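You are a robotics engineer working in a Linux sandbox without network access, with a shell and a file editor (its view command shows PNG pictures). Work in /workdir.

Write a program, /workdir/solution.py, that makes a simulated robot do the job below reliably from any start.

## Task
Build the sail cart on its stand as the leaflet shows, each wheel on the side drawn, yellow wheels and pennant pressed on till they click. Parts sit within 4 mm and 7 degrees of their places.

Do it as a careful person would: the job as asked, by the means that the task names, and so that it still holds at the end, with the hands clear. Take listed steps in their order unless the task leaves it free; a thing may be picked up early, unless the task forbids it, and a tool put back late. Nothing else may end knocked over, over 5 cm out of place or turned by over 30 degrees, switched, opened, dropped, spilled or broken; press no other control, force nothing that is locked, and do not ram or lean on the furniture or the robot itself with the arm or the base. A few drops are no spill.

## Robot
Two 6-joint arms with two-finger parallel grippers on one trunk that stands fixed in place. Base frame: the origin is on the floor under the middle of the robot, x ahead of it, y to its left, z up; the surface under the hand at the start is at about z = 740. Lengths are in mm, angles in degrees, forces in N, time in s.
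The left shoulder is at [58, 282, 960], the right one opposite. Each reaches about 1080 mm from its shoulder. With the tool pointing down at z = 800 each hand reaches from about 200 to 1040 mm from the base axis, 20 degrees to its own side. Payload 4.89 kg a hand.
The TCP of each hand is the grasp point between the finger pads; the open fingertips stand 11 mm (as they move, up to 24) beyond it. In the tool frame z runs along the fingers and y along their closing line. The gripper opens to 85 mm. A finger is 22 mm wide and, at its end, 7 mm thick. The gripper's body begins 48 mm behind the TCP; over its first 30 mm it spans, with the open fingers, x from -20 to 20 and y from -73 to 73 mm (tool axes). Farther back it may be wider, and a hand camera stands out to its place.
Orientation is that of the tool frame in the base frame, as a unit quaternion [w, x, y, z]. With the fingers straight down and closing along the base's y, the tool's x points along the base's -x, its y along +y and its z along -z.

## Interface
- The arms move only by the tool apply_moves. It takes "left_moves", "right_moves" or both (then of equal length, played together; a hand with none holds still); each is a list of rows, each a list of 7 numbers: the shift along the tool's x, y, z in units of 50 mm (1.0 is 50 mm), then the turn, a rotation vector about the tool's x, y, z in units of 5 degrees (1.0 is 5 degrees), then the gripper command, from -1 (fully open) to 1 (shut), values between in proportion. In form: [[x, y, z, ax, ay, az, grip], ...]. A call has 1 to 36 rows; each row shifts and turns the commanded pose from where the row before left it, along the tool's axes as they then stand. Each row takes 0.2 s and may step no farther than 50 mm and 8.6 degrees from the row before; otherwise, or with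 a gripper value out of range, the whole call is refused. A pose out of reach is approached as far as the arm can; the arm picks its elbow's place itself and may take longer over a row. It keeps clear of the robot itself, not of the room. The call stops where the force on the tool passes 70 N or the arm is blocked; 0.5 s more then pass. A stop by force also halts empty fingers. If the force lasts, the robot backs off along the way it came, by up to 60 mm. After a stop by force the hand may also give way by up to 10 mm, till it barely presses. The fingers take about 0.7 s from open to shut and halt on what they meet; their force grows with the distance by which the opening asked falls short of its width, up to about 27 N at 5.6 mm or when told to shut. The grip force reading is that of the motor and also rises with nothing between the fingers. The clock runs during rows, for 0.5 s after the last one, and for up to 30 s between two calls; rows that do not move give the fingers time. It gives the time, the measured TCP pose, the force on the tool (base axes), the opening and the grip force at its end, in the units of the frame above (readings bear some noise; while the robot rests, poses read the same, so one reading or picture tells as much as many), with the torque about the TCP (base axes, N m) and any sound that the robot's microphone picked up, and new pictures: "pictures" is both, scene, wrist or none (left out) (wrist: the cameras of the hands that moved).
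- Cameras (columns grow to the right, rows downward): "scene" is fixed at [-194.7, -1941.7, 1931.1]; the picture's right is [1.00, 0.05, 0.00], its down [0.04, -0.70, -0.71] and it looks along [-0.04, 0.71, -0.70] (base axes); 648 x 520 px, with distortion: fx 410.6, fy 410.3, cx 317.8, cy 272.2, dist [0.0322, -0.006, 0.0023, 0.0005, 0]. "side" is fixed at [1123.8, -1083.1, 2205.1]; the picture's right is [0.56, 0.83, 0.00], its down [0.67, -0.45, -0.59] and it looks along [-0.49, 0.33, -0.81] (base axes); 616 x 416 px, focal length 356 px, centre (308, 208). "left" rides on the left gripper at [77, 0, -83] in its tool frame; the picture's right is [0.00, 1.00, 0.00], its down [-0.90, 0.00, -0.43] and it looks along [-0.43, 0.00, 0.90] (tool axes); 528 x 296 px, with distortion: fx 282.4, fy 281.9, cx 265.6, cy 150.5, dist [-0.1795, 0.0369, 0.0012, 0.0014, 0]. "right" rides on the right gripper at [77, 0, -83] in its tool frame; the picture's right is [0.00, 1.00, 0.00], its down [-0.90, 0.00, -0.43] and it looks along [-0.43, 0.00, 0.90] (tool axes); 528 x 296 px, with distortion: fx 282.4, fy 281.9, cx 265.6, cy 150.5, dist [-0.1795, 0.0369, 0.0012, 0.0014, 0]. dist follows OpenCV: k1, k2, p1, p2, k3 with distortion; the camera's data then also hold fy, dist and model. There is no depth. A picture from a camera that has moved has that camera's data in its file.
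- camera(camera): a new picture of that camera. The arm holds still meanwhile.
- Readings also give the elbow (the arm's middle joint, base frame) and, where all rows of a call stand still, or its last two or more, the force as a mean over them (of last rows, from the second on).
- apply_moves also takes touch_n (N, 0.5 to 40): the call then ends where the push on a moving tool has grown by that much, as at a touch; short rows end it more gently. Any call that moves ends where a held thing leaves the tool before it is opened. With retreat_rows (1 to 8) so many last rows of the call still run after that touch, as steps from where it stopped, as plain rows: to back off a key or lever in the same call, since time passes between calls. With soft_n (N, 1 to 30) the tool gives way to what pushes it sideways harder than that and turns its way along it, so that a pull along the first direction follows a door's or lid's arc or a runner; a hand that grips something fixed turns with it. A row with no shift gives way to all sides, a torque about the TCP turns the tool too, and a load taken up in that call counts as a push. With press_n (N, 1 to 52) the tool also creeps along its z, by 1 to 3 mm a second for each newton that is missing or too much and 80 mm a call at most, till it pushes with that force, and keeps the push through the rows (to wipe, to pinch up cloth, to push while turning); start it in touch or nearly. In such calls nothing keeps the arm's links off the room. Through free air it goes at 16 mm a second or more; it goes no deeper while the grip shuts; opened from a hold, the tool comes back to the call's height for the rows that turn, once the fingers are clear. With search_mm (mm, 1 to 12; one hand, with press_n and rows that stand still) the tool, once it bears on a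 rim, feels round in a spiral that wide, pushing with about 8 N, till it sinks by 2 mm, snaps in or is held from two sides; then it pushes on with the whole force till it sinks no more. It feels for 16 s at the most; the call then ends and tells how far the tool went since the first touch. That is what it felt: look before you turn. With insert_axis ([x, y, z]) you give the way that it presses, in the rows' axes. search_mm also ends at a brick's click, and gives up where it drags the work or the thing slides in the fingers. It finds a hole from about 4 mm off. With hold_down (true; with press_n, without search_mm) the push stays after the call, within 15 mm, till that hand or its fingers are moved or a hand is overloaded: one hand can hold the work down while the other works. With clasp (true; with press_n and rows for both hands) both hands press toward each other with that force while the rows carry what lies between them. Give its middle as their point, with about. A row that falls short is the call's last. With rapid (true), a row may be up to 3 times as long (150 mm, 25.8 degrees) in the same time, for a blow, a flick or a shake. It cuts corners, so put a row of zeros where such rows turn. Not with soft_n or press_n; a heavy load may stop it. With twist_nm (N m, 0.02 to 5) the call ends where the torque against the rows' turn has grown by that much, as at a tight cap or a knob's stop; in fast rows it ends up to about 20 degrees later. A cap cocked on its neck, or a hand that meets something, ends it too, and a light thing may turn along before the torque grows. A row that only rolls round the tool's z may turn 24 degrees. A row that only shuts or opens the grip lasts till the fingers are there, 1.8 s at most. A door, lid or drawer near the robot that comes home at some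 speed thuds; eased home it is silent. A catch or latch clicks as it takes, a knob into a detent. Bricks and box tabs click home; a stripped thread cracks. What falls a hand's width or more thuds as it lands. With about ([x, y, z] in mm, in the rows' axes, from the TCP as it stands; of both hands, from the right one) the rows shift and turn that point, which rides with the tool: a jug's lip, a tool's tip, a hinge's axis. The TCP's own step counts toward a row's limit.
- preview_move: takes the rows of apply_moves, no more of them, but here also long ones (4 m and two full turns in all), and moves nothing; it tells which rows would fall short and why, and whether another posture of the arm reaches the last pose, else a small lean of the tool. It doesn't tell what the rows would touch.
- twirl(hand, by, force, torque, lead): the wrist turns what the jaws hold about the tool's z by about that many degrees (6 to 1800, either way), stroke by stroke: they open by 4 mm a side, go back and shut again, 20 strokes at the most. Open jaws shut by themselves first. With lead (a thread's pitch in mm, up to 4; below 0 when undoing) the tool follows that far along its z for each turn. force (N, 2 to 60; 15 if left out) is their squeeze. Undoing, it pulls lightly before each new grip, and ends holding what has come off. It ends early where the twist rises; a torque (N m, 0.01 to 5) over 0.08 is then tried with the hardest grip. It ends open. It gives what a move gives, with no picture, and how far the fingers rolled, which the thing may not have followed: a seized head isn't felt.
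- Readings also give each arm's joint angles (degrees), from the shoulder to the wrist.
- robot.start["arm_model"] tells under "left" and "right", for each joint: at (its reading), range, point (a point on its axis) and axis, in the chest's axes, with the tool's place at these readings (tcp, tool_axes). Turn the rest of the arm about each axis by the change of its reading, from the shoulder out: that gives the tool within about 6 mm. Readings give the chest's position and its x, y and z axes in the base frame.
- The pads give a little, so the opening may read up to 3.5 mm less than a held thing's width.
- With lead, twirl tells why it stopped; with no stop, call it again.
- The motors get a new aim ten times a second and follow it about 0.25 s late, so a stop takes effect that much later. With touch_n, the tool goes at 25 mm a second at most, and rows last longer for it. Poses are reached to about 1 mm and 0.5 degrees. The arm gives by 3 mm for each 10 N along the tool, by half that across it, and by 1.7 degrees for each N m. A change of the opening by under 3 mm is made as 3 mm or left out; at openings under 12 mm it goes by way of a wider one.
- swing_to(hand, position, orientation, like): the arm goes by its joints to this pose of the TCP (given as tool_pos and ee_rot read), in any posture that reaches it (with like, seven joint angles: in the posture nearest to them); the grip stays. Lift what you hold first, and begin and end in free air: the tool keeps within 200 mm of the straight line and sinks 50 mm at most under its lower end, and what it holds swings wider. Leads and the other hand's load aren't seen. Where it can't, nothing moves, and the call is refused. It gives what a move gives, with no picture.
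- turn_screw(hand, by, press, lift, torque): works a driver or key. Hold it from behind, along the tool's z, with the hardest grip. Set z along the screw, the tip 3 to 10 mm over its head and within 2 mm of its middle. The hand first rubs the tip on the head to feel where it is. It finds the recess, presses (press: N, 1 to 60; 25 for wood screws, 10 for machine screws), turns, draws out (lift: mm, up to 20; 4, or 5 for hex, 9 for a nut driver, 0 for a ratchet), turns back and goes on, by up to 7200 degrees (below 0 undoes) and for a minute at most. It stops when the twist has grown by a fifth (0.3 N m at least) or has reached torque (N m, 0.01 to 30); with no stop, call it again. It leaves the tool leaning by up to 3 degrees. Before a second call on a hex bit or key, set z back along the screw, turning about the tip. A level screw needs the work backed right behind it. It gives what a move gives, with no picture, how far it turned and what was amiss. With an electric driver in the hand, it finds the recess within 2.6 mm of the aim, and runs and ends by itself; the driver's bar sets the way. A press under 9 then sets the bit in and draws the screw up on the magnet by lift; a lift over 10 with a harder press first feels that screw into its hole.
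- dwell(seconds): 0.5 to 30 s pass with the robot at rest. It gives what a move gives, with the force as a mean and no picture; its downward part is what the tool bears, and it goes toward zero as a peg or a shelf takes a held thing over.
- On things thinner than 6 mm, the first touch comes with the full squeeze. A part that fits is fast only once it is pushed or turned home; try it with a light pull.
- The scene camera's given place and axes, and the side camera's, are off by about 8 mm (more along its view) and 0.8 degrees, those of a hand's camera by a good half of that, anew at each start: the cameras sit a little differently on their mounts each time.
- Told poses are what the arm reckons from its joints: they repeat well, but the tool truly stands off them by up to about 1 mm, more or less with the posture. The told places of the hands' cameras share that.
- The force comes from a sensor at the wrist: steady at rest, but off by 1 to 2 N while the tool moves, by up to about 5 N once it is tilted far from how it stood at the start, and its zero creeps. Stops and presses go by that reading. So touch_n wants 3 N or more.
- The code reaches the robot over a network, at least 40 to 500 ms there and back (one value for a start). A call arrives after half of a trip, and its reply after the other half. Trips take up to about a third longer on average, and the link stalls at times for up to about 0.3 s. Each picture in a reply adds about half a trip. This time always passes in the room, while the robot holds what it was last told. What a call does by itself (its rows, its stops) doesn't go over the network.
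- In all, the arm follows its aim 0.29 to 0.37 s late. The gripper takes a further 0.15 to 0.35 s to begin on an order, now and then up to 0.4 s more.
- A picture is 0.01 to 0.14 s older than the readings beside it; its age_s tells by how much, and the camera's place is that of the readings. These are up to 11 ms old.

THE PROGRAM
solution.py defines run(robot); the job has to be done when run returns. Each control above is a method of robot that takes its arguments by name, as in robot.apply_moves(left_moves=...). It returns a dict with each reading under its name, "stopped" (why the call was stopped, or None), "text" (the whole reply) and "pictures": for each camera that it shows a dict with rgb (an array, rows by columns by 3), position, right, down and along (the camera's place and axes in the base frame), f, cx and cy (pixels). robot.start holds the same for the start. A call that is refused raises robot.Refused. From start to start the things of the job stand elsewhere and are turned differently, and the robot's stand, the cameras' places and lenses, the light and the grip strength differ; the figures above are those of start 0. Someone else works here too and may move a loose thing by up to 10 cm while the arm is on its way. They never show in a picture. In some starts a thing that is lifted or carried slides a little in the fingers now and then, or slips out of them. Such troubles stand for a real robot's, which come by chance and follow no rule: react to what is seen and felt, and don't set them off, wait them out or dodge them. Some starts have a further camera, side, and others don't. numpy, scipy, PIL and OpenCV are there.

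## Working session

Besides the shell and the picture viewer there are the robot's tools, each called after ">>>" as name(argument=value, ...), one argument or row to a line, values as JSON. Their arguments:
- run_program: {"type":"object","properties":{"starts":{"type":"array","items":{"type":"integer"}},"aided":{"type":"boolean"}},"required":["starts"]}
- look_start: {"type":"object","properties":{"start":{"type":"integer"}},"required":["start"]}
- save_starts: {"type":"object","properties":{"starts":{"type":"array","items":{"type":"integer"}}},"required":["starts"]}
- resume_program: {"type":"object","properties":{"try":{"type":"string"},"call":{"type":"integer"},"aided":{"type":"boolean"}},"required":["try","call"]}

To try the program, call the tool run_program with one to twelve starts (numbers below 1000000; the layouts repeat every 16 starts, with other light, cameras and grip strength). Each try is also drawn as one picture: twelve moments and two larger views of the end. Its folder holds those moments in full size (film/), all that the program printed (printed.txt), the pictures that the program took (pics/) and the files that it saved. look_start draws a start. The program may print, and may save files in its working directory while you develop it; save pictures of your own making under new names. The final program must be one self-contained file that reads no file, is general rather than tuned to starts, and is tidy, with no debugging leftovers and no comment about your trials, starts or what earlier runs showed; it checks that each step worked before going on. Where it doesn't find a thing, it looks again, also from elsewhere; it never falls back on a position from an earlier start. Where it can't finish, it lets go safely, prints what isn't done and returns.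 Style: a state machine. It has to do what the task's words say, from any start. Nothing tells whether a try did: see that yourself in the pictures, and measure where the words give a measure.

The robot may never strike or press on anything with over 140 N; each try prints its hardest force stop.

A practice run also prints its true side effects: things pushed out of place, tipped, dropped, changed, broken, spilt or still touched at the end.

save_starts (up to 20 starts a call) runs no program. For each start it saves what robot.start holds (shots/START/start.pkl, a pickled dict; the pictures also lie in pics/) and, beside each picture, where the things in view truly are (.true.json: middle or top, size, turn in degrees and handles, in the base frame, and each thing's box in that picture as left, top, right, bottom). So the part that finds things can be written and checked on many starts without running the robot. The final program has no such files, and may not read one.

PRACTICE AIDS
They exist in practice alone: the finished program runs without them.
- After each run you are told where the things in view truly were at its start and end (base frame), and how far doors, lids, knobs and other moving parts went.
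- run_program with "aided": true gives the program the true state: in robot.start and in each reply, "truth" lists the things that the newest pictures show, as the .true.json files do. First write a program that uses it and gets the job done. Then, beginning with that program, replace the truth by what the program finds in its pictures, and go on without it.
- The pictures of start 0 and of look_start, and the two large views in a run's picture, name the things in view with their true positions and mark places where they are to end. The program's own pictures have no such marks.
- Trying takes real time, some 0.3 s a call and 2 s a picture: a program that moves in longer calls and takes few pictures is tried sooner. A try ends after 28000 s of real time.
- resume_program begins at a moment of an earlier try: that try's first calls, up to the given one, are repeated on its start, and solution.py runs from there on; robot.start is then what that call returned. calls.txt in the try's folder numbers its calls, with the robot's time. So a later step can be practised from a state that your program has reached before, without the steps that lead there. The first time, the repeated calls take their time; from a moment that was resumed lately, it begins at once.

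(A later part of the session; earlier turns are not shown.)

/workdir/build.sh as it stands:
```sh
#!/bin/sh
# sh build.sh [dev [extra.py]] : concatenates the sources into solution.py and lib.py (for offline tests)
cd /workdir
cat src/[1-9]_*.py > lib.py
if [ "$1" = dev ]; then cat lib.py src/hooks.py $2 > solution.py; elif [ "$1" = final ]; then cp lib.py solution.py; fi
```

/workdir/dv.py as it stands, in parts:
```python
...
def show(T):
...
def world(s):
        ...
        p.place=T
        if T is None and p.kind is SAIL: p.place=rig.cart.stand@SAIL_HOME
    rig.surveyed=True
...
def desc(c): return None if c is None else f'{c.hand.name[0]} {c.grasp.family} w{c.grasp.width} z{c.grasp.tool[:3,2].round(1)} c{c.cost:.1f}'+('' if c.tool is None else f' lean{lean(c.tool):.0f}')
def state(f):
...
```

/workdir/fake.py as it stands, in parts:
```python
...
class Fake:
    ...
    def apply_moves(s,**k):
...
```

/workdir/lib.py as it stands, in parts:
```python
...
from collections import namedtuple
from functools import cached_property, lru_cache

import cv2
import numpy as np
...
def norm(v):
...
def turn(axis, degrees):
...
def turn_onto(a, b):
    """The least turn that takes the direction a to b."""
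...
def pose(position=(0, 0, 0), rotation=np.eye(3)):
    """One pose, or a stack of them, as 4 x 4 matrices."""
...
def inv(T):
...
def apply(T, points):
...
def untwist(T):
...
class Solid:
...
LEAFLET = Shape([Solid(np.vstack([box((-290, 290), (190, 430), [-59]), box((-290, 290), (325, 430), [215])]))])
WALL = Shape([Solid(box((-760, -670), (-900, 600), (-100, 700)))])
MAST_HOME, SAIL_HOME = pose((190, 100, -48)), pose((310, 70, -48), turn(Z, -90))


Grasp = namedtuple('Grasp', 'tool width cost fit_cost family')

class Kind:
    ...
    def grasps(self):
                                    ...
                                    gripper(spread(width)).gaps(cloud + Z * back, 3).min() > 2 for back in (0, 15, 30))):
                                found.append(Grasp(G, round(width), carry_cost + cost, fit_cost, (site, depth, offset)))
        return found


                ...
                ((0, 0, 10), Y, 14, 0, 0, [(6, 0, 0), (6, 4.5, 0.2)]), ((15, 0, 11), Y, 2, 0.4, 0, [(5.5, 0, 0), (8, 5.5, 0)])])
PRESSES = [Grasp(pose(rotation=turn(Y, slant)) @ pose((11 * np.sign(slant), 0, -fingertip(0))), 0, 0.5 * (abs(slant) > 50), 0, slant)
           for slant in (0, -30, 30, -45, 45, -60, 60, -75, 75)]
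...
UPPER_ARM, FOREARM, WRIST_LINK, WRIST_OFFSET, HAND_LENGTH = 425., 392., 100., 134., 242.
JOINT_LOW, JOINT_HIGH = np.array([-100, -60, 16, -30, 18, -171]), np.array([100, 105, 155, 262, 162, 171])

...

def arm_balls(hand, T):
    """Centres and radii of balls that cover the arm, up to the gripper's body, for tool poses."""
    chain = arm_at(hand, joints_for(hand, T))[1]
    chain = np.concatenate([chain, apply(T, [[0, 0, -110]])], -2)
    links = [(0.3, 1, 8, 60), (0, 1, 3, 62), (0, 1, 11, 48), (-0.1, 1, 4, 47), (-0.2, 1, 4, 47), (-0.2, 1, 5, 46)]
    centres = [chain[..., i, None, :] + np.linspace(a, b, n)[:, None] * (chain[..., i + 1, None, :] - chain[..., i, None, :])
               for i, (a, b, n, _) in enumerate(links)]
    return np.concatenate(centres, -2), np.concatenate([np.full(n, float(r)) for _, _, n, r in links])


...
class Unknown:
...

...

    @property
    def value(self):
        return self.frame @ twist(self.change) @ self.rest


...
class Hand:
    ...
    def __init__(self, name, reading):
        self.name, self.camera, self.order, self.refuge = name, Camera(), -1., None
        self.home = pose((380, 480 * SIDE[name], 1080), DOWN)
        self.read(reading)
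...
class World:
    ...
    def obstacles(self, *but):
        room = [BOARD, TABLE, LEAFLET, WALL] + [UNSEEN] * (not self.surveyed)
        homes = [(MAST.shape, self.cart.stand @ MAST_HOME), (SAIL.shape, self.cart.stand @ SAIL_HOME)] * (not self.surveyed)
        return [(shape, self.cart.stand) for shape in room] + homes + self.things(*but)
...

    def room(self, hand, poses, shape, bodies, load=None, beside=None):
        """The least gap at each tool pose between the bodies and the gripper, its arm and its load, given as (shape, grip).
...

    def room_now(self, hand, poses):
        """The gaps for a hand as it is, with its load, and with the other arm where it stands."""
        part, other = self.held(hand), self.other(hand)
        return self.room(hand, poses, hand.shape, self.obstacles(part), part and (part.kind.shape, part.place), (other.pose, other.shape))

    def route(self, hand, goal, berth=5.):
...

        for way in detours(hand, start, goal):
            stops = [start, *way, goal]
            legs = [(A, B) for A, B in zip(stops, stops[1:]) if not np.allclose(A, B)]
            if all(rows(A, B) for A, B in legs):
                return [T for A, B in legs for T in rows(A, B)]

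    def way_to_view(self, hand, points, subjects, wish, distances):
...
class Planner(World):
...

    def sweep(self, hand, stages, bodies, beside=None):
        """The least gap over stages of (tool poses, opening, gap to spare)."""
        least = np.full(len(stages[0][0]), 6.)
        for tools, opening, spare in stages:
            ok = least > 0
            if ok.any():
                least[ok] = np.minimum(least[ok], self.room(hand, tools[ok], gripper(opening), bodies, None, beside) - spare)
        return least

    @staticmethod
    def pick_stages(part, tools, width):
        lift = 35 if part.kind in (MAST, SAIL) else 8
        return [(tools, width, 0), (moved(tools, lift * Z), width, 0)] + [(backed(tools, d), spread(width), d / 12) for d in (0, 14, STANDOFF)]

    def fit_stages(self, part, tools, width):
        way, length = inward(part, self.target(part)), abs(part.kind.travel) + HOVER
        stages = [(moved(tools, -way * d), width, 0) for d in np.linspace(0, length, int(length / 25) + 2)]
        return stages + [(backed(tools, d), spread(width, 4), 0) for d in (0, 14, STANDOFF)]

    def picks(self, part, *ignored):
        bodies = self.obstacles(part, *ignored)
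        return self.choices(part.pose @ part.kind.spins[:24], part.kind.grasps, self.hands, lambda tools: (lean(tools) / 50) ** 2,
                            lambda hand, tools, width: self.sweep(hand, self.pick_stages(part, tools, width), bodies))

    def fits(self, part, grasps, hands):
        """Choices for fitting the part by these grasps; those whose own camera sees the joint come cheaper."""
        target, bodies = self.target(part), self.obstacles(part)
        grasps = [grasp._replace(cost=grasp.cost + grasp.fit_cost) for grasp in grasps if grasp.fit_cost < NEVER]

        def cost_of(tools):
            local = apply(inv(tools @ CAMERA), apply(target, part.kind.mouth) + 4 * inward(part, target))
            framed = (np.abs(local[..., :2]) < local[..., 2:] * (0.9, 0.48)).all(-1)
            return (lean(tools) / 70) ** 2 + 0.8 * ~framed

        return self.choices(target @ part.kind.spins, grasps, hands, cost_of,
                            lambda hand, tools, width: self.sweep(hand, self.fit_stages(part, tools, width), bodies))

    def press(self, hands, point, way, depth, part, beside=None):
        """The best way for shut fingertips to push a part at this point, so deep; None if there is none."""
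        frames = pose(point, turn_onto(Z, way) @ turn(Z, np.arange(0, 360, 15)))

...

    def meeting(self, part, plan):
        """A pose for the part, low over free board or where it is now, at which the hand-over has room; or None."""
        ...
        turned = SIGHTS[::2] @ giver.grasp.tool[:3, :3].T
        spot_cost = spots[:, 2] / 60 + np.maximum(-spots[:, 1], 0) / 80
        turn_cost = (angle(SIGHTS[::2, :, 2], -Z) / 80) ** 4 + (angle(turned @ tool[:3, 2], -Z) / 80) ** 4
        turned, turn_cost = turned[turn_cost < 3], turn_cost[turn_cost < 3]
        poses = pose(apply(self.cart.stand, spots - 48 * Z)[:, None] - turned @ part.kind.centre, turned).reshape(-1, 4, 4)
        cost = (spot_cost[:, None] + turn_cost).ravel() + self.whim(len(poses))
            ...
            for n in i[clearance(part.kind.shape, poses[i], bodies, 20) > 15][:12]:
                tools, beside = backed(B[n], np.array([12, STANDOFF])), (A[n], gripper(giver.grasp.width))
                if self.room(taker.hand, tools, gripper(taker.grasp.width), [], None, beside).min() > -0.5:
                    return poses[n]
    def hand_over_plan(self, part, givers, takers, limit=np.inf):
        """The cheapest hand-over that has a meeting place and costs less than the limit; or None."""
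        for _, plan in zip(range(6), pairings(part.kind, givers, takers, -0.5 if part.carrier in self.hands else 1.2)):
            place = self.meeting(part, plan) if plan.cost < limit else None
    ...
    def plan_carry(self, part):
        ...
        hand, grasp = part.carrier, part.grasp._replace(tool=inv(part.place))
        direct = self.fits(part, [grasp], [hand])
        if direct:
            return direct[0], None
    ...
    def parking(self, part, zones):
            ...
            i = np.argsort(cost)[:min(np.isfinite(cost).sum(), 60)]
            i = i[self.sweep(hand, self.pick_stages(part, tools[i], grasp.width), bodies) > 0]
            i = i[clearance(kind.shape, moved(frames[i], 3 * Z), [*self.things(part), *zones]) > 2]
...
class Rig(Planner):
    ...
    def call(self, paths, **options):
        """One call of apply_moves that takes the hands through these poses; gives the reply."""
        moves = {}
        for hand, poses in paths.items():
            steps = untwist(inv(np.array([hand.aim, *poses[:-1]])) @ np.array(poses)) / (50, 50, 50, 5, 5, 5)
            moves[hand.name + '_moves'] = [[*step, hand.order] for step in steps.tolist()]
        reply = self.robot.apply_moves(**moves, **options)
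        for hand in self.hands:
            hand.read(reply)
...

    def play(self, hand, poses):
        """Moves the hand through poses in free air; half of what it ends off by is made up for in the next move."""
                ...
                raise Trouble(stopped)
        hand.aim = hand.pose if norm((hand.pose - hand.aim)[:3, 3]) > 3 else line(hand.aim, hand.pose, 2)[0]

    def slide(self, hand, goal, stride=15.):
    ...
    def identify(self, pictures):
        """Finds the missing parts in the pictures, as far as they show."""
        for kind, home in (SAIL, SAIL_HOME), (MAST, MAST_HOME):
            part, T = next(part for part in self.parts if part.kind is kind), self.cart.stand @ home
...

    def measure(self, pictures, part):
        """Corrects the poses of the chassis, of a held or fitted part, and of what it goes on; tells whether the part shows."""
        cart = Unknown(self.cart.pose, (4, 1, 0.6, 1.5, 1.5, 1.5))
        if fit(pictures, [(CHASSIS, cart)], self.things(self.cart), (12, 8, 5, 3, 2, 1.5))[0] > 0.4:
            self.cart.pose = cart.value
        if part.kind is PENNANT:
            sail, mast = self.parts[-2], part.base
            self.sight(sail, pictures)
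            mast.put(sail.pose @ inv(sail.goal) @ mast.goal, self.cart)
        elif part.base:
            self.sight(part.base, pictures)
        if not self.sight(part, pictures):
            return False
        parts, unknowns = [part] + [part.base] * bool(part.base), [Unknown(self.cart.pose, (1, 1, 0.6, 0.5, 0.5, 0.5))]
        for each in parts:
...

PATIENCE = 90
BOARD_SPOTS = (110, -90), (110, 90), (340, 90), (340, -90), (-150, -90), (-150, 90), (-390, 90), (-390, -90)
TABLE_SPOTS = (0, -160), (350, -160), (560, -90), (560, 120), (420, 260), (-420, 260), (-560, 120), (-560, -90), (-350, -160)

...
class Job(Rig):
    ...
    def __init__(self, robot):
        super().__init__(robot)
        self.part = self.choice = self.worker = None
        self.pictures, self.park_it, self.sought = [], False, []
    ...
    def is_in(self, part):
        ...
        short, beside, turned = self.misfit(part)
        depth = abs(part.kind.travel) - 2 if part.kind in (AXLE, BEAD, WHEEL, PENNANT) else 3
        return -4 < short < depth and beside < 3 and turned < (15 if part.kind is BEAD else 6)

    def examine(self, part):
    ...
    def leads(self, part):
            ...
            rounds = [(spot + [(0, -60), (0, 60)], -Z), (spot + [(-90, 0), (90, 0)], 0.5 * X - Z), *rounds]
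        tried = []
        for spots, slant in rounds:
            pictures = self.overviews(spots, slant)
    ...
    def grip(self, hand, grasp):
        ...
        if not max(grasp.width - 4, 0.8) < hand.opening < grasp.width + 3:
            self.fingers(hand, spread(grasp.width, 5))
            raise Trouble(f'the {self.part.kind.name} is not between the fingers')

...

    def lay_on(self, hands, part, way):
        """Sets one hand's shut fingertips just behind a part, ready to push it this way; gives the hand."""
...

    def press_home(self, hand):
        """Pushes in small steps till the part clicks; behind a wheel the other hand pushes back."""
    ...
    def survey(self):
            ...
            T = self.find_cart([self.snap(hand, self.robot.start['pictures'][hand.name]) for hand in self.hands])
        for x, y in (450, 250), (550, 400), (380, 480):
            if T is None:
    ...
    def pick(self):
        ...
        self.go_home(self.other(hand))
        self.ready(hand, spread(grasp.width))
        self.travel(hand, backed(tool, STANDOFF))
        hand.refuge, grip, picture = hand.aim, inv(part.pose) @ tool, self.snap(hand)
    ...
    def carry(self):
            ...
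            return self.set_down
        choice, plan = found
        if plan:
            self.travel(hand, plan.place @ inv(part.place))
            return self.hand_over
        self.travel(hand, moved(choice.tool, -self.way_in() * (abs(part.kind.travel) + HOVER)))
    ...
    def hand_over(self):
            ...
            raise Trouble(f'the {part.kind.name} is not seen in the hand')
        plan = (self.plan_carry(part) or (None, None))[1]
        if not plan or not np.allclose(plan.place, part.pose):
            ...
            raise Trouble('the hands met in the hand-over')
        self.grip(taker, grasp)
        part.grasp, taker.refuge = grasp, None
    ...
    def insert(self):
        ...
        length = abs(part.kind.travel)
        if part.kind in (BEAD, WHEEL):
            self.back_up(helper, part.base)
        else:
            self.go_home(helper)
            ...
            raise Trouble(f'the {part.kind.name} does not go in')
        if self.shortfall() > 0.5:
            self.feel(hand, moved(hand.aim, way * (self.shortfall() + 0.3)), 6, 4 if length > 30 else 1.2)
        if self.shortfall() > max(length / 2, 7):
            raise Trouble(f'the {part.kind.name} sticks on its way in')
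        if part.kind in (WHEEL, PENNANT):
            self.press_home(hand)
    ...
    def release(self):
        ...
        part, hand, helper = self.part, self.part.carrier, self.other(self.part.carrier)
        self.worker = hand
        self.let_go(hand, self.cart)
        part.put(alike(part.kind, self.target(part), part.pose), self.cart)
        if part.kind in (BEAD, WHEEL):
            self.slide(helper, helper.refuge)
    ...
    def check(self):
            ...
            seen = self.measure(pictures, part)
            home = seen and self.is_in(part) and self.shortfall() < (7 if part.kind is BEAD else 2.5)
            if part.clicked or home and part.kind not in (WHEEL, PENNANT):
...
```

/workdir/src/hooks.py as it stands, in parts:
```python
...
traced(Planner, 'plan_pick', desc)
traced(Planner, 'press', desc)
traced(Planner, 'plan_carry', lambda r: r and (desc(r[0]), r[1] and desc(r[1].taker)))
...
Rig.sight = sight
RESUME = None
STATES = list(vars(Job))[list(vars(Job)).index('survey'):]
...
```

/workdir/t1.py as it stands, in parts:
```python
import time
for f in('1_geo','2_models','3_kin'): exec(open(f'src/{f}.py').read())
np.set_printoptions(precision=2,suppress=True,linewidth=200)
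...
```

>>> run_program(
  starts=[10],
)

```text
start 10: the program ran to its end; ended at 180 s after 281 calls; force stops 0; side effects: none; picture: runs/013_start10/film.png
truly, at the start (base frame, mm): wheel axle middle [764.0, 517.0, 803.0], turned 76.0 degrees; axle bead middle [766.0, 399.0, 757.0], turned -59.0 degrees; wheel axle middle [879.0, 477.0, 803.0], turned 70.0 degrees; axle bead middle [839.0, 383.0, 757.0], turned -168.0 degrees; cart mast middle [875.0, -45.0, 840.0], turned -90.0 degrees; striped sail middle [846.0, -165.0, 811.0], turned 180.0 degrees; cart seat middle [655.0, -19.0, 774.0], turned -100.0 degrees; cart nose middle [650.0, -157.0, 764.0], turned -99.0 degrees; cart wheel middle [822.0, 312.0, 757.0], turned 157.0 degrees; cart wheel middle [845.0, 170.0, 757.0], turned -109.0 degrees; mast pennant middle [660.0, -211.0, 756.0], turned 18.0 degrees; cart chassis middle [775.0, 145.0, 793.0], turned -90.0 degrees
truly, at the end (base frame, mm): wheel axle middle [764.0, 517.0, 803.0], turned 76.0 degrees; axle bead middle [766.0, 399.0, 757.0], turned -59.0 degrees; wheel axle middle [879.0, 477.0, 803.0], turned 70.0 degrees; axle bead middle [839.0, 383.0, 757.0], turned -168.0 degrees; cart mast middle [875.0, -45.0, 840.0], turned -90.0 degrees; striped sail middle [846.0, -165.0, 811.0], turned 180.0 degrees; cart seat middle [655.0, -19.0, 774.0], turned -100.0 degrees; cart nose middle [650.0, -157.0, 764.0], turned -99.0 degrees; cart wheel middle [822.0, 312.0, 757.0], turned 157.0 degrees; cart wheel middle [845.0, 170.0, 757.0], turned -109.0 degrees; mast pennant middle [660.0, -211.0, 756.0], turned 18.0 degrees; cart chassis middle [775.0, 145.0, 793.0], turned -90.0 degrees; sail cart board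 middle [775.0, 145.0, 766.0], turned -90.0 degrees; sail cart leaflet middle [1067.0, 8.0, 873.0], turned -90.0 degrees; paper windmill board middle [860.0, 145.0, 570.0], turned -90.0 degrees
```

```bash
cd /workdir && grep -v " mv " runs/013_start10/log.txt | cut -c1-260 | head -30; cat > t12.py <<'E'
from dv import *
def balls(hand,T):
    ch=arm_at(hand,joints_for(hand,T))[1]; A,r=arm_balls(hand,T)
    return np.vstack([np.linspace(ch[0],ch[0]+.25*(ch[1]-ch[0]),4),A]),np.r_[[60]*4,r]
for f in sorted(glob.glob('runs/013_start10/e*.pkl')):
    JL,J,i,why=pickle.load(open(f,'rb')); A,ra=balls('left',arm_at('left',np.array(JL,float))[0])
    g=[]
    for T in arm_at('right',J)[0]:
        B,rb=balls('right',T); D=norm(A[:,None]-B)-ra[:,None]-rb; g.append((round(D.min()),*map(int,np.unravel_index(D.argmin(),D.shape))))
    if i is not None: print(f[-10:-4],why[11:],g[i-1][0],g[i],end='; ')
    elif min(g)[0]<70: print(f[-10:-4],'OK',min(g),end='; ')
E
python3 t12.py
```

```text
[2 t10 w4] every row is in reach
[2 t10 w8] pitch 90 -160:- -120:149 -80:158 -40:- 0:- 40:149 80:152 120:- 160:- | - - - - - - - - -
[3 t19 w13] pitch 60 -160:- -120:152 -80:161 -40:- 0:- 40:152 80:155 120:- 160:- | - - - - - - - - -
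[4 t28 w18] pitch 30 -160:- -120:149 -80:155 -40:- 0:- 40:155 80:149 120:167 160:- | - - - - - - - - -
[5 t37 w24] pitch 0 -160:- -120:120 -80:120 -40:158 0:- 40:128 80:120 120:128 160:- | - - - - - - - - -
[6 t50 w31] pitch 60 -160:- -120:152 -80:161 -40:- 0:- 40:152 80:155 120:- 160:- | - - - - - - - - -
[7 t62 w38] pitch 120 -160:- -120:149 -80:158 -40:- 0:- 40:149 80:149 120:167 160:- | - - - - - - - - -
[8 t71 w45] pitch 150 -160:- -120:149 -80:158 -40:- 0:- 40:149 80:149 120:167 160:- | - - - - - - - - -
[9 t80 w50] pitch 180 -160:- -120:149 -80:158 -40:- 0:- 40:152 80:152 120:167 160:- | - - - - - - - - -
[10 t89 w56] pitch 210 -160:161 -120:152 -80:161 -40:- 0:- 40:155 80:155 120:- 160:- | - - - - - - - - -
[11 t98 w61] pitch 240 -160:149 -120:152 -80:161 -40:- 0:152 40:149 80:155 120:- 160:164 | - - - - - - - - -
-35_13 the other arm 41 (19, 4, 35); -35_15 the other arm 10 (-14, 4, 30); -35_17 the other arm 16 (-8, 2, 29); e-35_2 OK (16, 8, 34); -35_22 OK (34, 7, 30); -35_23 the other arm 2 (-21, 8, 32); -35_26 OK (15, 6, 34); -35_27 the robot's body 173 (165, 0, 29); -35_28 the other arm 36 (23, 30, 38); -35_29 the other arm 24 (1, 4, 34); -35_30 OK (67, 12, 30); -35_32 the other arm 98 (82, 3, 38); -35_33 the other arm 29 (4, 3, 37); -35_34 the robot's body 192 (177, 0, 34); -35_36 OK (-3, 5, 34); e-35_5 OK (60, 30, 38); e-35_7 the other arm 74 (59, 30, 38); /e20_1 the other arm 15 (-1, 30, 38); e20_10 the other arm 81 (67, 20, 38); e20_11 the robot's body 188 (187, 8, 30); e20_12 the other arm 15 (2, 12, 34); e20_13 OK (4, 30, 34); e20_14 the other arm 61 (51, 12, 38); e20_15 the other arm 31 (13, 12, 33); e20_16 the other arm 31 (17, 18, 38); e20_17 OK (-6, 7, 30); e20_18 the robot's body 177 (170, 10, 12); e20_19 the other arm 25 (20, 30, 38); /e20_2 the other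 arm 15 (4, 12, 34); e20_20 the other arm 21 (7, 12, 32); e20_21 OK (52, 7, 34); e20_22 OK (26, 30, 33); e20_23 the other arm 17 (3, 13, 37); e20_24 the other arm 20 (11, 12, 34); e20_25 the other arm 30 (17, 12, 34); e20_26 the other arm 65 (46, 12, 38); e20_29 the other arm -5 (-14, 7, 34); e20_30 the other arm 30 (22, 12, 34); e20_31 the other arm 8 (7, 30, 38); e20_32 the other arm -11 (-17, 7, 34); e20_33 OK (52, 30, 34); e20_34 OK (34, 30, 33); e20_36 the other arm 31 (31, 12, 30); e20_37 OK (55, 30, 34); e20_38 the other arm 17 (15, 12, 30); /e20_4 the other arm 28 (18, 12, 29); /e20_5 the other arm 35 (18, 30, 38); /e20_6 the other arm 45 (38, 12, 33); /e20_7 the other arm 29 (18, 12, 34); /e20_8 the other arm 21 (9, 12, 36); /e20_9 the other arm 12 (-4, 12, 30); 
```

```bash
cd /workdir && cat > t12.py <<'E'
from dv import *
def balls(hand,T):
    ch=arm_at(hand,joints_for(hand,T))[1]; A,r=arm_balls(hand,T)
    return np.vstack([np.linspace(ch[0],ch[0]+.25*(ch[1]-ch[0]),4),A]),np.r_[[60]*4,r]
G=gripper(85); bad=[];ok=[]
for f in sorted(glob.glob('runs/013_start10/e*.pkl')):
    JL,J,i,why=pickle.load(open(f,'rb')); TL=arm_at('left',np.array(JL,float))[0]; A,ra=balls('left',TL)
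    g=[]
    for T in arm_at('right',J)[0]:
        B,rb=balls('right',T); D=norm(A[:36,None]-B[:36])-ra[:36,None]-rb[:36]
        d1=(norm(A[:36,None]-apply(T,G.cloud[::5])).min(1)-ra[:36]).min(); d2=(norm(B[:36,None]-apply(TL,G.cloud[::5])).min(1)-rb[:36]).min()
        g.append((round(D.min()),round(min(d1,d2)),round(norm(apply(T,G.cloud[::9])[:,None]-apply(TL,G.cloud[::9])).min())))
    if i is not None and 'other' in why: bad.append(g[i])
    if i is None or i>1: ok.append(tuple(np.min(g[:i],0).tolist()))
print(sorted(bad)); print(sorted(ok,key=lambda o:o[1])[:8])
j=state('runs/012_start13/s0266_release.pkl')
print(clearance(j.left.shape,j.left.pose[None],[(j.right.shape,j.right.pose)],20), show(j.left.pose), show(j.right.pose))
E
python3 t12.py
```

```text
[(-21, 13, 109), (-17, 55, 376), (-14, 40, 2), (-14, 62, 314), (-8, 25, 115), (-4, 19, 259), (1, 39, 125), (2, 89, 237), (4, 99, 157), (6, -7, 190), (7, 41, 271), (11, 79, 154), (13, 29, 339), (15, 131, 201), (17, 97, 94), (18, 61, 253), (18, 87, 223), (19, 9, 244), (21, 17, 304), (22, 1, 243), (22, 103, 292), (31, 28, 406), (38, 62, 221), (48, -6, 218), (80, -8, 186), (80, -4, 296), (88, -14, 65), (103, 25, 278), (105, -21, 70), (109, -1, 82), (112, -18, 41), (131, -15, 58), (147, -16, 94), (150, 23, 246)]
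[(121, -7, 54), (118, -5, 87), (113, -1, 76), (135, 0, 57), (112, 1, 91), (91, 2, 150), (163, 3, 91), (67, 3, 148)]
[-12.99] [653.2 104.4 800.8] z[ 0.3   0.   -0.95] x[-0.95  0.   -0.3 ] [782.1 104.5 801.9] z[ 0.08 -0.01 -1.  ] x[-1.   -0.   -0.08]
```

```bash
cd /workdir && cat > ed.py <<'E'
class F:
    def __init__(s,n): s.p=f'/workdir/src/{n}.py'; s.s=open(s.p).read()
    def r(s,a,b):
        assert s.s.count(a)==1,(s.p,s.s.count(a),a); s.s=s.s.replace(a,b); return s
    def cut(s,a,b,new):
        i=s.s.index(a); j=s.s.index(b,i) if b else len(s.s); s.s=s.s[:i]+new+s.s[j:]; return s
    def w(s): open(s.p,'w').write(s.s)
E
python3 - <<'E'
from ed import F
f=F('3_kin')
f.r("np.array([-100, -60, 16, -30, 18, -171]), np.array([100, 105, 155, 262, 162, 171])","np.array([-100, -60, 16, 15, 18, -171]), np.array([100, 105, 155, 262, 144, 171])")
f.cut("def arm_balls",None,'''def arm_balls(hand, T):
    """Centres and radii of balls that cover the arm, up to the gripper, for tool poses."""
    chain = arm_at(hand, joints_for(hand, T))[1]
    chain = np.concatenate([chain, apply(T, [[0, 0, -200]])], -2)
    links = [(0, 1, 11, 60), (0, 1, 3, 62), (0, 1, 11, 48), (-0.1, 1, 4, 47), (-0.2, 1, 4, 47), (-0.6, 1, 3, 46)]
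    centres = [chain[..., i, None, :] + np.linspace(a, b, n)[:, None] * (chain[..., i + 1, None, :] - chain[..., i, None, :])
               for i, (a, b, n, _) in enumerate(links)]
    return np.concatenate(centres, -2), np.concatenate([np.full(n, float(r)) for _, _, n, r in links])
''').w()
f=F('2_models')
f.r("box((-760, -670), (-900, 600)","box((-760, -635), (-900, 600)")
f.r("'tool width cost fit_cost family')","'tool width opening cost fit_cost family')")
f.r("Grasp(G, round(width), carry_cost","Grasp(G, round(width), spread(width), carry_cost")
f.r("-fingertip(0))), 0, 0.5 *","-fingertip(0))), 0, 0, 0.5 *").w()
f=F('5_world')
f.r("pose((380, 480 * SIDE[name], 1080), DOWN)","pose((340, 400 * SIDE[name], 1200), DOWN)")
f.cut("    def room(self","    def room_now",'''    def room(self, hand, poses, shape, bodies, load=None, beside=()):
        """The least gap at each tool pose between the bodies and the gripper, its arm and its load, given as (shape, grip).

        beside lists where the other arm's gripper stands, as (shape, pose). The arms keep well clear of each other.
        """
        least = np.where(np.isfinite(strain(hand.name, poses)), 6., -9.)
        balls, radii = arm_balls(hand.name, poses)
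        least = np.minimum(least, (gaps(balls, bodies, 80) - radii).min(1) - 6)
        for other in beside:
            theirs, their_radii = arm_balls(OTHER[hand.name], other[1])
            least = np.minimum(least, (norm(balls[:, :, None] - theirs) - radii[:, None] - their_radii).min((1, 2)) - 33)
            least = np.minimum(least, (gaps(balls, [other], 100) - radii).min(1) - 18)
            least = np.minimum(least, (gaps(apply(inv(poses), theirs), [(shape, np.eye(4))], 100) - their_radii).min(1) - 18)
        for mover, offset in [(shape, np.eye(4))] + [load] * bool(load):
            left = least > -3
            least[left] = np.minimum(least[left], clearance(mover, poses[left] @ offset, [*bodies, *beside]))
        return least

    def can_follow(self, hand, path):
        return True

''')
f.r("part and (part.kind.shape, part.place), (other.pose, other.shape))","part and (part.kind.shape, part.place), [(other.shape, other.pose)])")
f.r('''        for way in detours(hand, start, goal):
            stops = [start, *way, goal]
            legs = [(A, B) for A, B in zip(stops, stops[1:]) if not np.allclose(A, B)]
            if all(rows(A, B) for A, B in legs):
                return [T for A, B in legs for T in rows(A, B)]
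''','''        ways = ([(A, B) for A, B in zip([start, *way], [*way, goal]) if not np.allclose(A, B)] for way in detours(hand, start, goal))
        paths = ([T for A, B in legs for T in rows(A, B)] for legs in ways if all(rows(A, B) for A, B in legs))
        return next((path for path in islice(paths, 4) if self.can_follow(hand, path)), None)
''').w()
F('1_geo').r("from functools import cached_property, lru_cache\n","from functools import cached_property, lru_cache\nfrom itertools import islice\n").w()

f=F('6_grasp')
f.cut("    def sweep(","    def meeting(",'''    def sweep(self, hand, stages, bodies, beside=None):
        """The least gap over stages of (tool poses, opening, gap to spare); unless told, the other hand is at rest."""
        least, beside = np.full(len(stages[0][0]), 6.), beside or [(gripper(85), self.other(hand).home)]
        for tools, opening, spare in stages:
            ok = least > 0
            if ok.any():
                least[ok] = np.minimum(least[ok], self.room(hand, tools[ok], gripper(opening), bodies, None, beside) - spare)
        return least

    @staticmethod
    def pick_stages(part, tools, width, opening):
        lift = 35 if part.kind in (MAST, SAIL) else 8
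        return [(tools, width, 0), (moved(tools, lift * Z), width, 0)] + [(backed(tools, d), opening, d / 20) for d in (0, 14, STANDOFF)]

    def fit_stages(self, part, tools, width, short):
        way, length = inward(part, self.target(part)), abs(part.kind.travel) + HOVER
        stages = [(moved(tools, -way * d), width, 0) for d in np.linspace(short, length, int(length / 25) + 2)]
        return stages + [(backed(moved(tools, -way * short), d), spread(width, 4), 0) for d in (0, 14, STANDOFF)]

    def picks(self, part, *ignored):
        """Choices for taking a loose part; the fingers open less wide where there is no room otherwise."""
        bodies = self.obstacles(part, *ignored)
        for room in 7, 3:
            found = self.choices(
                part.pose @ part.kind.spins[:24], [grasp._replace(opening=spread(grasp.width, room)) for grasp in part.kind.grasps],
                self.hands, lambda tools: (lean(tools) / 50) ** 2,
                lambda hand, tools, width: self.sweep(hand, self.pick_stages(part, tools, width, spread(width, room)), bodies))
            if found:
                break
        return found

    def fits(self, part, grasps, hands, short=0.):
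        """Choices for fitting the part by these grasps, up to so far short; those whose own camera sees the joint come cheaper."""
        target, bodies = self.target(part), self.obstacles(part)
        grasps = [grasp._replace(cost=grasp.cost + grasp.fit_cost) for grasp in grasps if grasp.fit_cost < NEVER]

        def cost_of(tools):
            local = apply(inv(tools @ CAMERA), apply(target, part.kind.mouth) + 4 * inward(part, target))
            framed = (np.abs(local[..., :2]) < local[..., 2:] * (0.9, 0.48)).all(-1)
            return (lean(tools) / 70) ** 2 + 0.8 * ~framed

        return self.choices(target @ part.kind.spins, grasps, hands, cost_of,
                            lambda hand, tools, width: self.sweep(hand, self.fit_stages(part, tools, width, short), bodies))

    def presses(self, hands, point, way, depth, part, beside):
        """Choices, cheapest first, for shut fingertips to push a part at this point, so deep."""
        frames = pose(point, turn_onto(Z, way) @ turn(Z, np.arange(0, 360, 15)))

        def gap_of(hand, tools, _):
            before = self.sweep(hand, [(moved(tools, -way * d), 0, -3) for d in (2, 14)], self.obstacles(), beside)
            return np.minimum(before, self.sweep(hand, [(moved(tools, way * depth), 0, 0)], self.obstacles(part), beside))

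        return sorted(self.choices(frames, PRESSES, hands, lambda tools: (lean(tools) / 60) ** 2, gap_of), key=lambda choice: choice.cost)

''')
f.r('''        spot_cost = spots[:, 2] / 60 + np.maximum(-spots[:, 1], 0) / 80
''','''        places = apply(self.cart.stand, spots - 48 * Z)
        detour = norm(places - part.centre) + norm(places - self.target(part)[:3, 3])
        spot_cost = spots[:, 2] / 60 + np.maximum(-spots[:, 1], 0) / 80 + (detour - detour.min()) / 400
''')
f.r("pose(apply(self.cart.stand, spots - 48 * Z)[:, None] - turned","pose(places[:, None] - turned")
f.r('''                tools, beside = backed(B[n], np.array([12, STANDOFF])), (A[n], gripper(giver.grasp.width))
''','''                tools, beside = backed(B[n], np.array([12, STANDOFF])), [(gripper(giver.grasp.width), A[n])]
''')
f.r("for _, plan in zip(range(6), pairings(part.kind, givers, takers, -0.5 if part.carrier in self.hands else 1.2)):","for plan in islice(pairings(part.kind, givers, takers, -0.5 if part.carrier in self.hands else 1.2), 6):")
f.r("        direct = self.fits(part, [grasp], [hand])\n","        direct = self.fits(part, [grasp], [hand]) or part.kind is BEAD and self.fits(part, [grasp], [hand], 7)\n")
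f.r("self.pick_stages(part, tools[i], grasp.width), bodies)","self.pick_stages(part, tools[i], grasp.width, spread(grasp.width, 4)), bodies)")
f.w()

f=F('7_rig')
f.r('''        moves = {}
        for hand, poses in paths.items():
            steps = untwist(inv(np.array([hand.aim, *poses[:-1]])) @ np.array(poses)) / (50, 50, 50, 5, 5, 5)
            moves[hand.name + '_moves'] = [[*step, hand.order] for step in steps.tolist()]
        reply = self.robot.apply_moves(**moves, **options)
''','''        reply = self.robot.apply_moves(**{hand.name + '_moves': hand.rows(poses) for hand, poses in paths.items()}, **options)
''')
f.r('''    def play(self''','''    def can_follow(self, hand, path):
        """Asks the robot whether the arm can keep to a path."""
        rows = path and hand.rows(path[::-1][::len(path) // 36 + 1][::-1])
        return not rows or 'short by' not in self.robot.preview_move(**{hand.name + '_moves': rows})['text']

    def play(self''')
f.r('''        hand.aim = hand.pose if norm((hand.pose - hand.aim)[:3, 3]) > 3 else line(hand.aim, hand.pose, 2)[0]
''','''        off = norm((hand.pose - hand.aim)[:3, 3])
        hand.aim = hand.pose if off > 3 else line(hand.aim, hand.pose, 2)[0]
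        if off > 8:
            raise Trouble(f'the {hand.name} hand fell short')
''')
f.r('''    def measure(self, pictures, part):
        """Corrects the poses of the chassis, of a held or fitted part, and of what it goes on; tells whether the part shows."""
''','''    def measure(self, pictures, part):
        """Corrects the poses of the chassis and of a fitted part, or a held one and what it goes on; tells whether it shows."""
        base = part.base if part.carrier in self.hands else None
''')
f.r('''        if part.kind is PENNANT:
            sail, mast = self.parts[-2], part.base
            self.sight(sail, pictures)
            mast.put(sail.pose @ inv(sail.goal) @ mast.goal, self.cart)
        elif part.base:
            self.sight(part.base, pictures)
''','''        if part.kind is PENNANT:
            mast, sail = self.parts[-3:-1]
            self.sight(sail, pictures)
            mast.put(sail.pose @ inv(sail.goal) @ mast.goal, self.cart)
        elif base or part.kind is SAIL:
            self.sight(part.base, pictures)
''')
f.r("[part] + [part.base] * bool(part.base), [Unknown","[part] + [base] * bool(base), [Unknown")
f.w()
f=F('5_world')
f.r('''    @property
    def shape(self):
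        return gripper(round''','''    def rows(self, poses):
        """The rows of apply_moves that lead through these poses."""
        steps = untwist(inv(np.array([self.aim, *poses[:-1]])) @ np.array(poses)) / (50, 50, 50, 5, 5, 5)
        return [[*step, self.order] for step in steps.tolist()]

    @property
    def shape(self):
        return gripper(round''').w()

f=F('8_job')
f.r("self.part = self.choice = self.worker = None","self.part = self.choice = self.passing = self.worker = None")
f.r('''        depth = abs(part.kind.travel) - 2 if part.kind in (AXLE, BEAD, WHEEL, PENNANT) else 3
        return -4 < short < depth and beside < 3 and turned < (15 if part.kind is BEAD else 6)
''','''        depth = abs(part.kind.travel) - 2 if part.kind in PUSHED else 3
        return -4 < short < depth and (beside < 9 if part.kind is BEAD else beside < 3 and turned < 6)
''')
f.r("PATIENCE = 90\n","PATIENCE = 90\nPUSHED, CLICKING, ON_AXLE = (AXLE, BEAD, WHEEL, PENNANT), (WHEEL, PENNANT), (BEAD, WHEEL)\n")
f.s=f.s.replace("in (WHEEL, PENNANT)","in CLICKING").replace("in (BEAD, WHEEL)","in ON_AXLE")
f.r('''        tried = []
''','''        if part.kind in HOMES and part.last_seen is None:
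            yield self.cart.stand @ HOMES[part.kind]
        tried = []
''')
f.cut("    def lay_on(","    def press_home",'''    def lay_on(self, hands, part, way, beside=None):
        """Sets one hand's shut fingertips just behind a part, ready to push it this way; gives the hand."""
        rear = (apply(part.pose, part.kind.shape.points) - part.pose[:3, 3]) @ way
        point = part.pose[:3, 3] + way * rear.min() + 5 * Z * (part.kind is BEAD)
        for _, hand, _, tool in self.presses(hands, point, way, max(self.misfit(part)[0], 0), part, beside)[:6]:
            self.ready(hand, 0)
            if self.reach(hand, moved(tool, -14 * way)):
                hand.refuge = hand.aim
                self.slide(hand, moved(tool, -2 * way), 4)
                return hand
        raise Trouble(f'no room to push the {part.kind.name}')

    def back_up(self, hand, axle, depth):
        """Pushes an axle home with the fingertips and leaves them behind it, clear of the other hand that comes so much nearer."""
        way, other, short = axle.pose[:3, 2], self.other(hand), max(self.misfit(axle)[0], 0)
        self.lay_on([hand], axle, way, [(other.shape, moved(other.pose, -way * d)) for d in (0, depth)])
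        self.feel(hand, moved(hand.aim, way * (short + 1.8)), 5, 1.3)
        axle.put(moved(axle.pose, way * short), self.cart)

    def taker_tool(self):
        """The tool pose for taking the held part over that leaves the most room between the hands; None if there is too little."""
        part, shifts = self.part, np.mgrid[-1.5:1.6:0.5, 0:1, -1.5:1.6:0.5].reshape(3, -1).T
        tools = part.pose @ self.passing.tool @ pose(shifts)
        room = gap_between(part.grasp.width, self.passing.taker.grasp.width, inv(part.carrier.pose) @ tools, 0)
        best = (np.minimum(room, 2) - 0.3 * norm(shifts)).argmax()
        return tools[best] if room[best] > 0.4 else None

''')
f.r("        self.ready(hand, spread(grasp.width))\n","        self.ready(hand, grasp.opening)\n")
f.r("            self.fingers(hand, spread(grasp.width, 5))\n            raise","            self.fingers(hand, spread(grasp.width, 3))\n            raise")
f.r('''        choice, plan = found
        if plan:
            self.travel(hand, plan.place @ inv(part.place))
''','''        choice, self.passing = found
        if self.passing:
            self.travel(hand, self.passing.place @ inv(part.place))
''')
f.cut("        plan = (self.plan_carry(part) or","        self.grip(taker, grasp)",'''        grasp, tool = self.passing.taker.grasp, self.taker_tool()
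        self.ready(taker, spread(grasp.width, 5))
        if tool is None or not self.reach(taker, backed(tool, STANDOFF)):
            raise Trouble('the hands have no room for the hand-over')
        taker.refuge = taker.aim
        tool = self.taker_tool() if self.sight(part, [self.snap(taker), self.snap(giver), *pictures[1:]]) else None
        if tool is None:
            raise Trouble(f'the {part.kind.name} has shifted in the hand')
        self.slide(taker, backed(tool, 14))
        if self.feel(taker, tool, 5, 2.5):
            raise Trouble('the hands met in the hand-over')
''')
f.r("            self.back_up(helper, part.base)\n","            self.back_up(helper, part.base, self.shortfall() + 2)\n")
f.r('''        if self.shortfall() > 0.5:
            self.feel(hand, moved(hand.aim, way * (self.shortfall() + 0.3)), 6, 4 if length > 30 else 1.2)
''','''        ends = moved(hand.aim, np.outer(np.linspace(self.shortfall() + 0.3, 0, 12), way))
        end = ends[(clearance(hand.shape, ends, self.obstacles(part)) > 0).argmax()]
        if norm((end - hand.aim)[:3, 3]) > 0.8:
            self.feel(hand, end, 6, 4 if length > 30 else 1.2)
''')
f.r("if self.shortfall() > max(length / 2, 7):","if self.shortfall() > max(length / 2, 7) + 2 * (part.kind is BEAD):")
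f.r('''        self.worker = hand
        self.let_go(hand, self.cart)
        part.put(alike(part.kind, self.target(part), part.pose), self.cart)
''','''        self.worker, short = hand, max(self.shortfall(), 0) * (part.kind in PUSHED)
        self.let_go(hand, self.cart)
        part.put(moved(self.target(part), -self.way_in() * short), self.cart)
''')
f.r("self.shortfall() < (7 if part.kind is BEAD else 2.5)","self.shortfall() < 2.7")
f.r('''        if part.kind in ON_AXLE:
            pushers.append(self.other(hand))
            self.back_up(pushers[1], part.base)
        self.feel(hand, moved(hand.aim, way * (depth + 1.8)), 6, 1.3)''','''        if part.kind is WHEEL:
            pushers.append(self.other(hand))
            self.back_up(pushers[1], part.base, depth + 4)
        self.feel(hand, moved(hand.aim, way * (depth + 2)), 6, 1.3)''')
f.r("        part.put(alike(part.kind, self.target(part), part.pose), self.cart)\n        for hand in pushers","        part.put(self.target(part), self.cart)\n        for hand in pushers")
f.r("for x, y in (450, 250), (550, 400), (380, 480):","for x, y in (450, 250), (550, 350), (380, 300):")
f.w()
f=F('2_models')
f.r("MAST_HOME, SAIL_HOME = pose((190, 100, -48)), pose((310, 70, -48), turn(Z, -90))\n","")
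f.r("PRESSES = [","HOMES = {SAIL: pose((310, 70, -48), turn(Z, -90)), MAST: pose((190, 100, -48))}\nPRESSES = [").w()
F('5_world').r("homes = [(MAST.shape, self.cart.stand @ MAST_HOME), (SAIL.shape, self.cart.stand @ SAIL_HOME)] * (not self.surveyed)",
 "homes = [(part.kind.shape, self.cart.stand @ HOMES[part.kind]) for part in self.parts if part.kind in HOMES and part.last_seen is None]").w()
F('7_rig').r("for kind, home in (SAIL, SAIL_HOME), (MAST, MAST_HOME):","for kind, home in HOMES.items():").w()
f=F('hooks')
f.r("traced(Planner, 'press', desc)","traced(Planner, 'presses', lambda r: [desc(c) for c in r[:2]])")
f.r("RESUME = None","""_can = Rig.can_follow


def can_follow(self, hand, path):
    r = _can(self, hand, path)
    STATE['calls'] += bool(path) * PREVIEW_COUNTS
    if not r:
        log('  REFUSED', hand.name, joints_for(hand.name, path[-1]))
    return r


Rig.can_follow = can_follow
PREVIEW_COUNTS = 1
RESUME = None""").w()
E
sed -i 's/rig.cart.stand@SAIL_HOME/rig.cart.stand@HOMES[SAIL]/' dv.py; echo "Rig.can_follow=lambda s,h,p: True" >> dv.py; sh build.sh; head -8 runs/013_start10/calls.txt; cat t8.py; ls v/w*.pkl
```

```text
1 6.6 s apply_moves
2 9.7 s apply_moves
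3 9.9 s preview_move
4 10.2 s preview_move
5 10.5 s preview_move
6 10.8 s preview_move
7 11.1 s preview_move
8 11.4 s preview_move
from dv import *
import sys
t=time.time(); print([len(k.grasps) for k in (AXLE,BEAD,WHEEL,SEAT,NOSE,MAST,SAIL,PENNANT)],time.time()-t)
for s in map(int,sys.argv[1:]):
    rig=world(s); print('START',s)
    for p in rig.parts:
        t=time.time(); starts=rig.picks(p); t1=time.time(); fin=rig.fits(p,p.kind.grasps,rig.hands); t2=time.time()
        by={(c.hand,c.grasp.tool.tobytes()):c.cost for c in fin}
        direct=[(a.cost+by[k],a) for a in starts for k in [(a.hand,a.grasp.tool.tobytes())] if k in by]
        r=starts and fin and rig.chain(p,starts,direct,fin)
        print(f'{p.kind.name} {len(starts)} {len(fin)} {t1-t:.1f} {t2-t1:.1f} {time.time()-t2:.1f}s', r and (desc(r[0]), r[1] and (desc(r[1][0]),apply(inv(rig.cart.stand),apply(r[1][2],p.kind.centre)).round().tolist())))
        p.put(rig.cart.pose@p.goal,rig.cart)
v/w0.pkl
v/w1.pkl
v/w10.pkl
v/w12.pkl
v/w13.pkl
v/w14.pkl
v/w15.pkl
v/w2.pkl
v/w3.pkl
v/w5.pkl
v/w7.pkl
v/w9.pkl
```

```bash
cd /workdir; ls; wc -l src/*.py lib.py; cat build.sh
```

```text
bak
build.sh
crop.py
dev
dv.py
ed.py
fake.py
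lg.sh
lib.py
m1.py
m2.py
m3.py
m4.py
mk.sh
mont.py
pics
pv.py
rs.py
runs
shots
sm.sh
solution.py
src
start0
t1.py
t10.py
t11.py
t12.py
t2.py
t3.py
t4.py
t5.py
t6.py
t7.py
t8.py
t9.py
tr.py
v
x_fine.py
x_order.py
x_prev.py
x_survey.py
   215 src/1_geo.py
   169 src/2_models.py
    63 src/3_kin.py
   341 src/4_vision.py
   292 src/5_world.py
   227 src/6_grasp.py
   290 src/7_rig.py
   424 src/8_job.py
   210 src/hooks.py
  2021 lib.py
  4252 total
#!/bin/sh
# sh build.sh [dev [extra.py]] : concatenates the sources into solution.py and lib.py (for offline tests)
cd /workdir
cat src/[1-9]_*.py > lib.py
if [ "$1" = dev ]; then cat lib.py src/hooks.py $2 > solution.py; elif [ "$1" = final ]; then cp lib.py solution.py; fi
```

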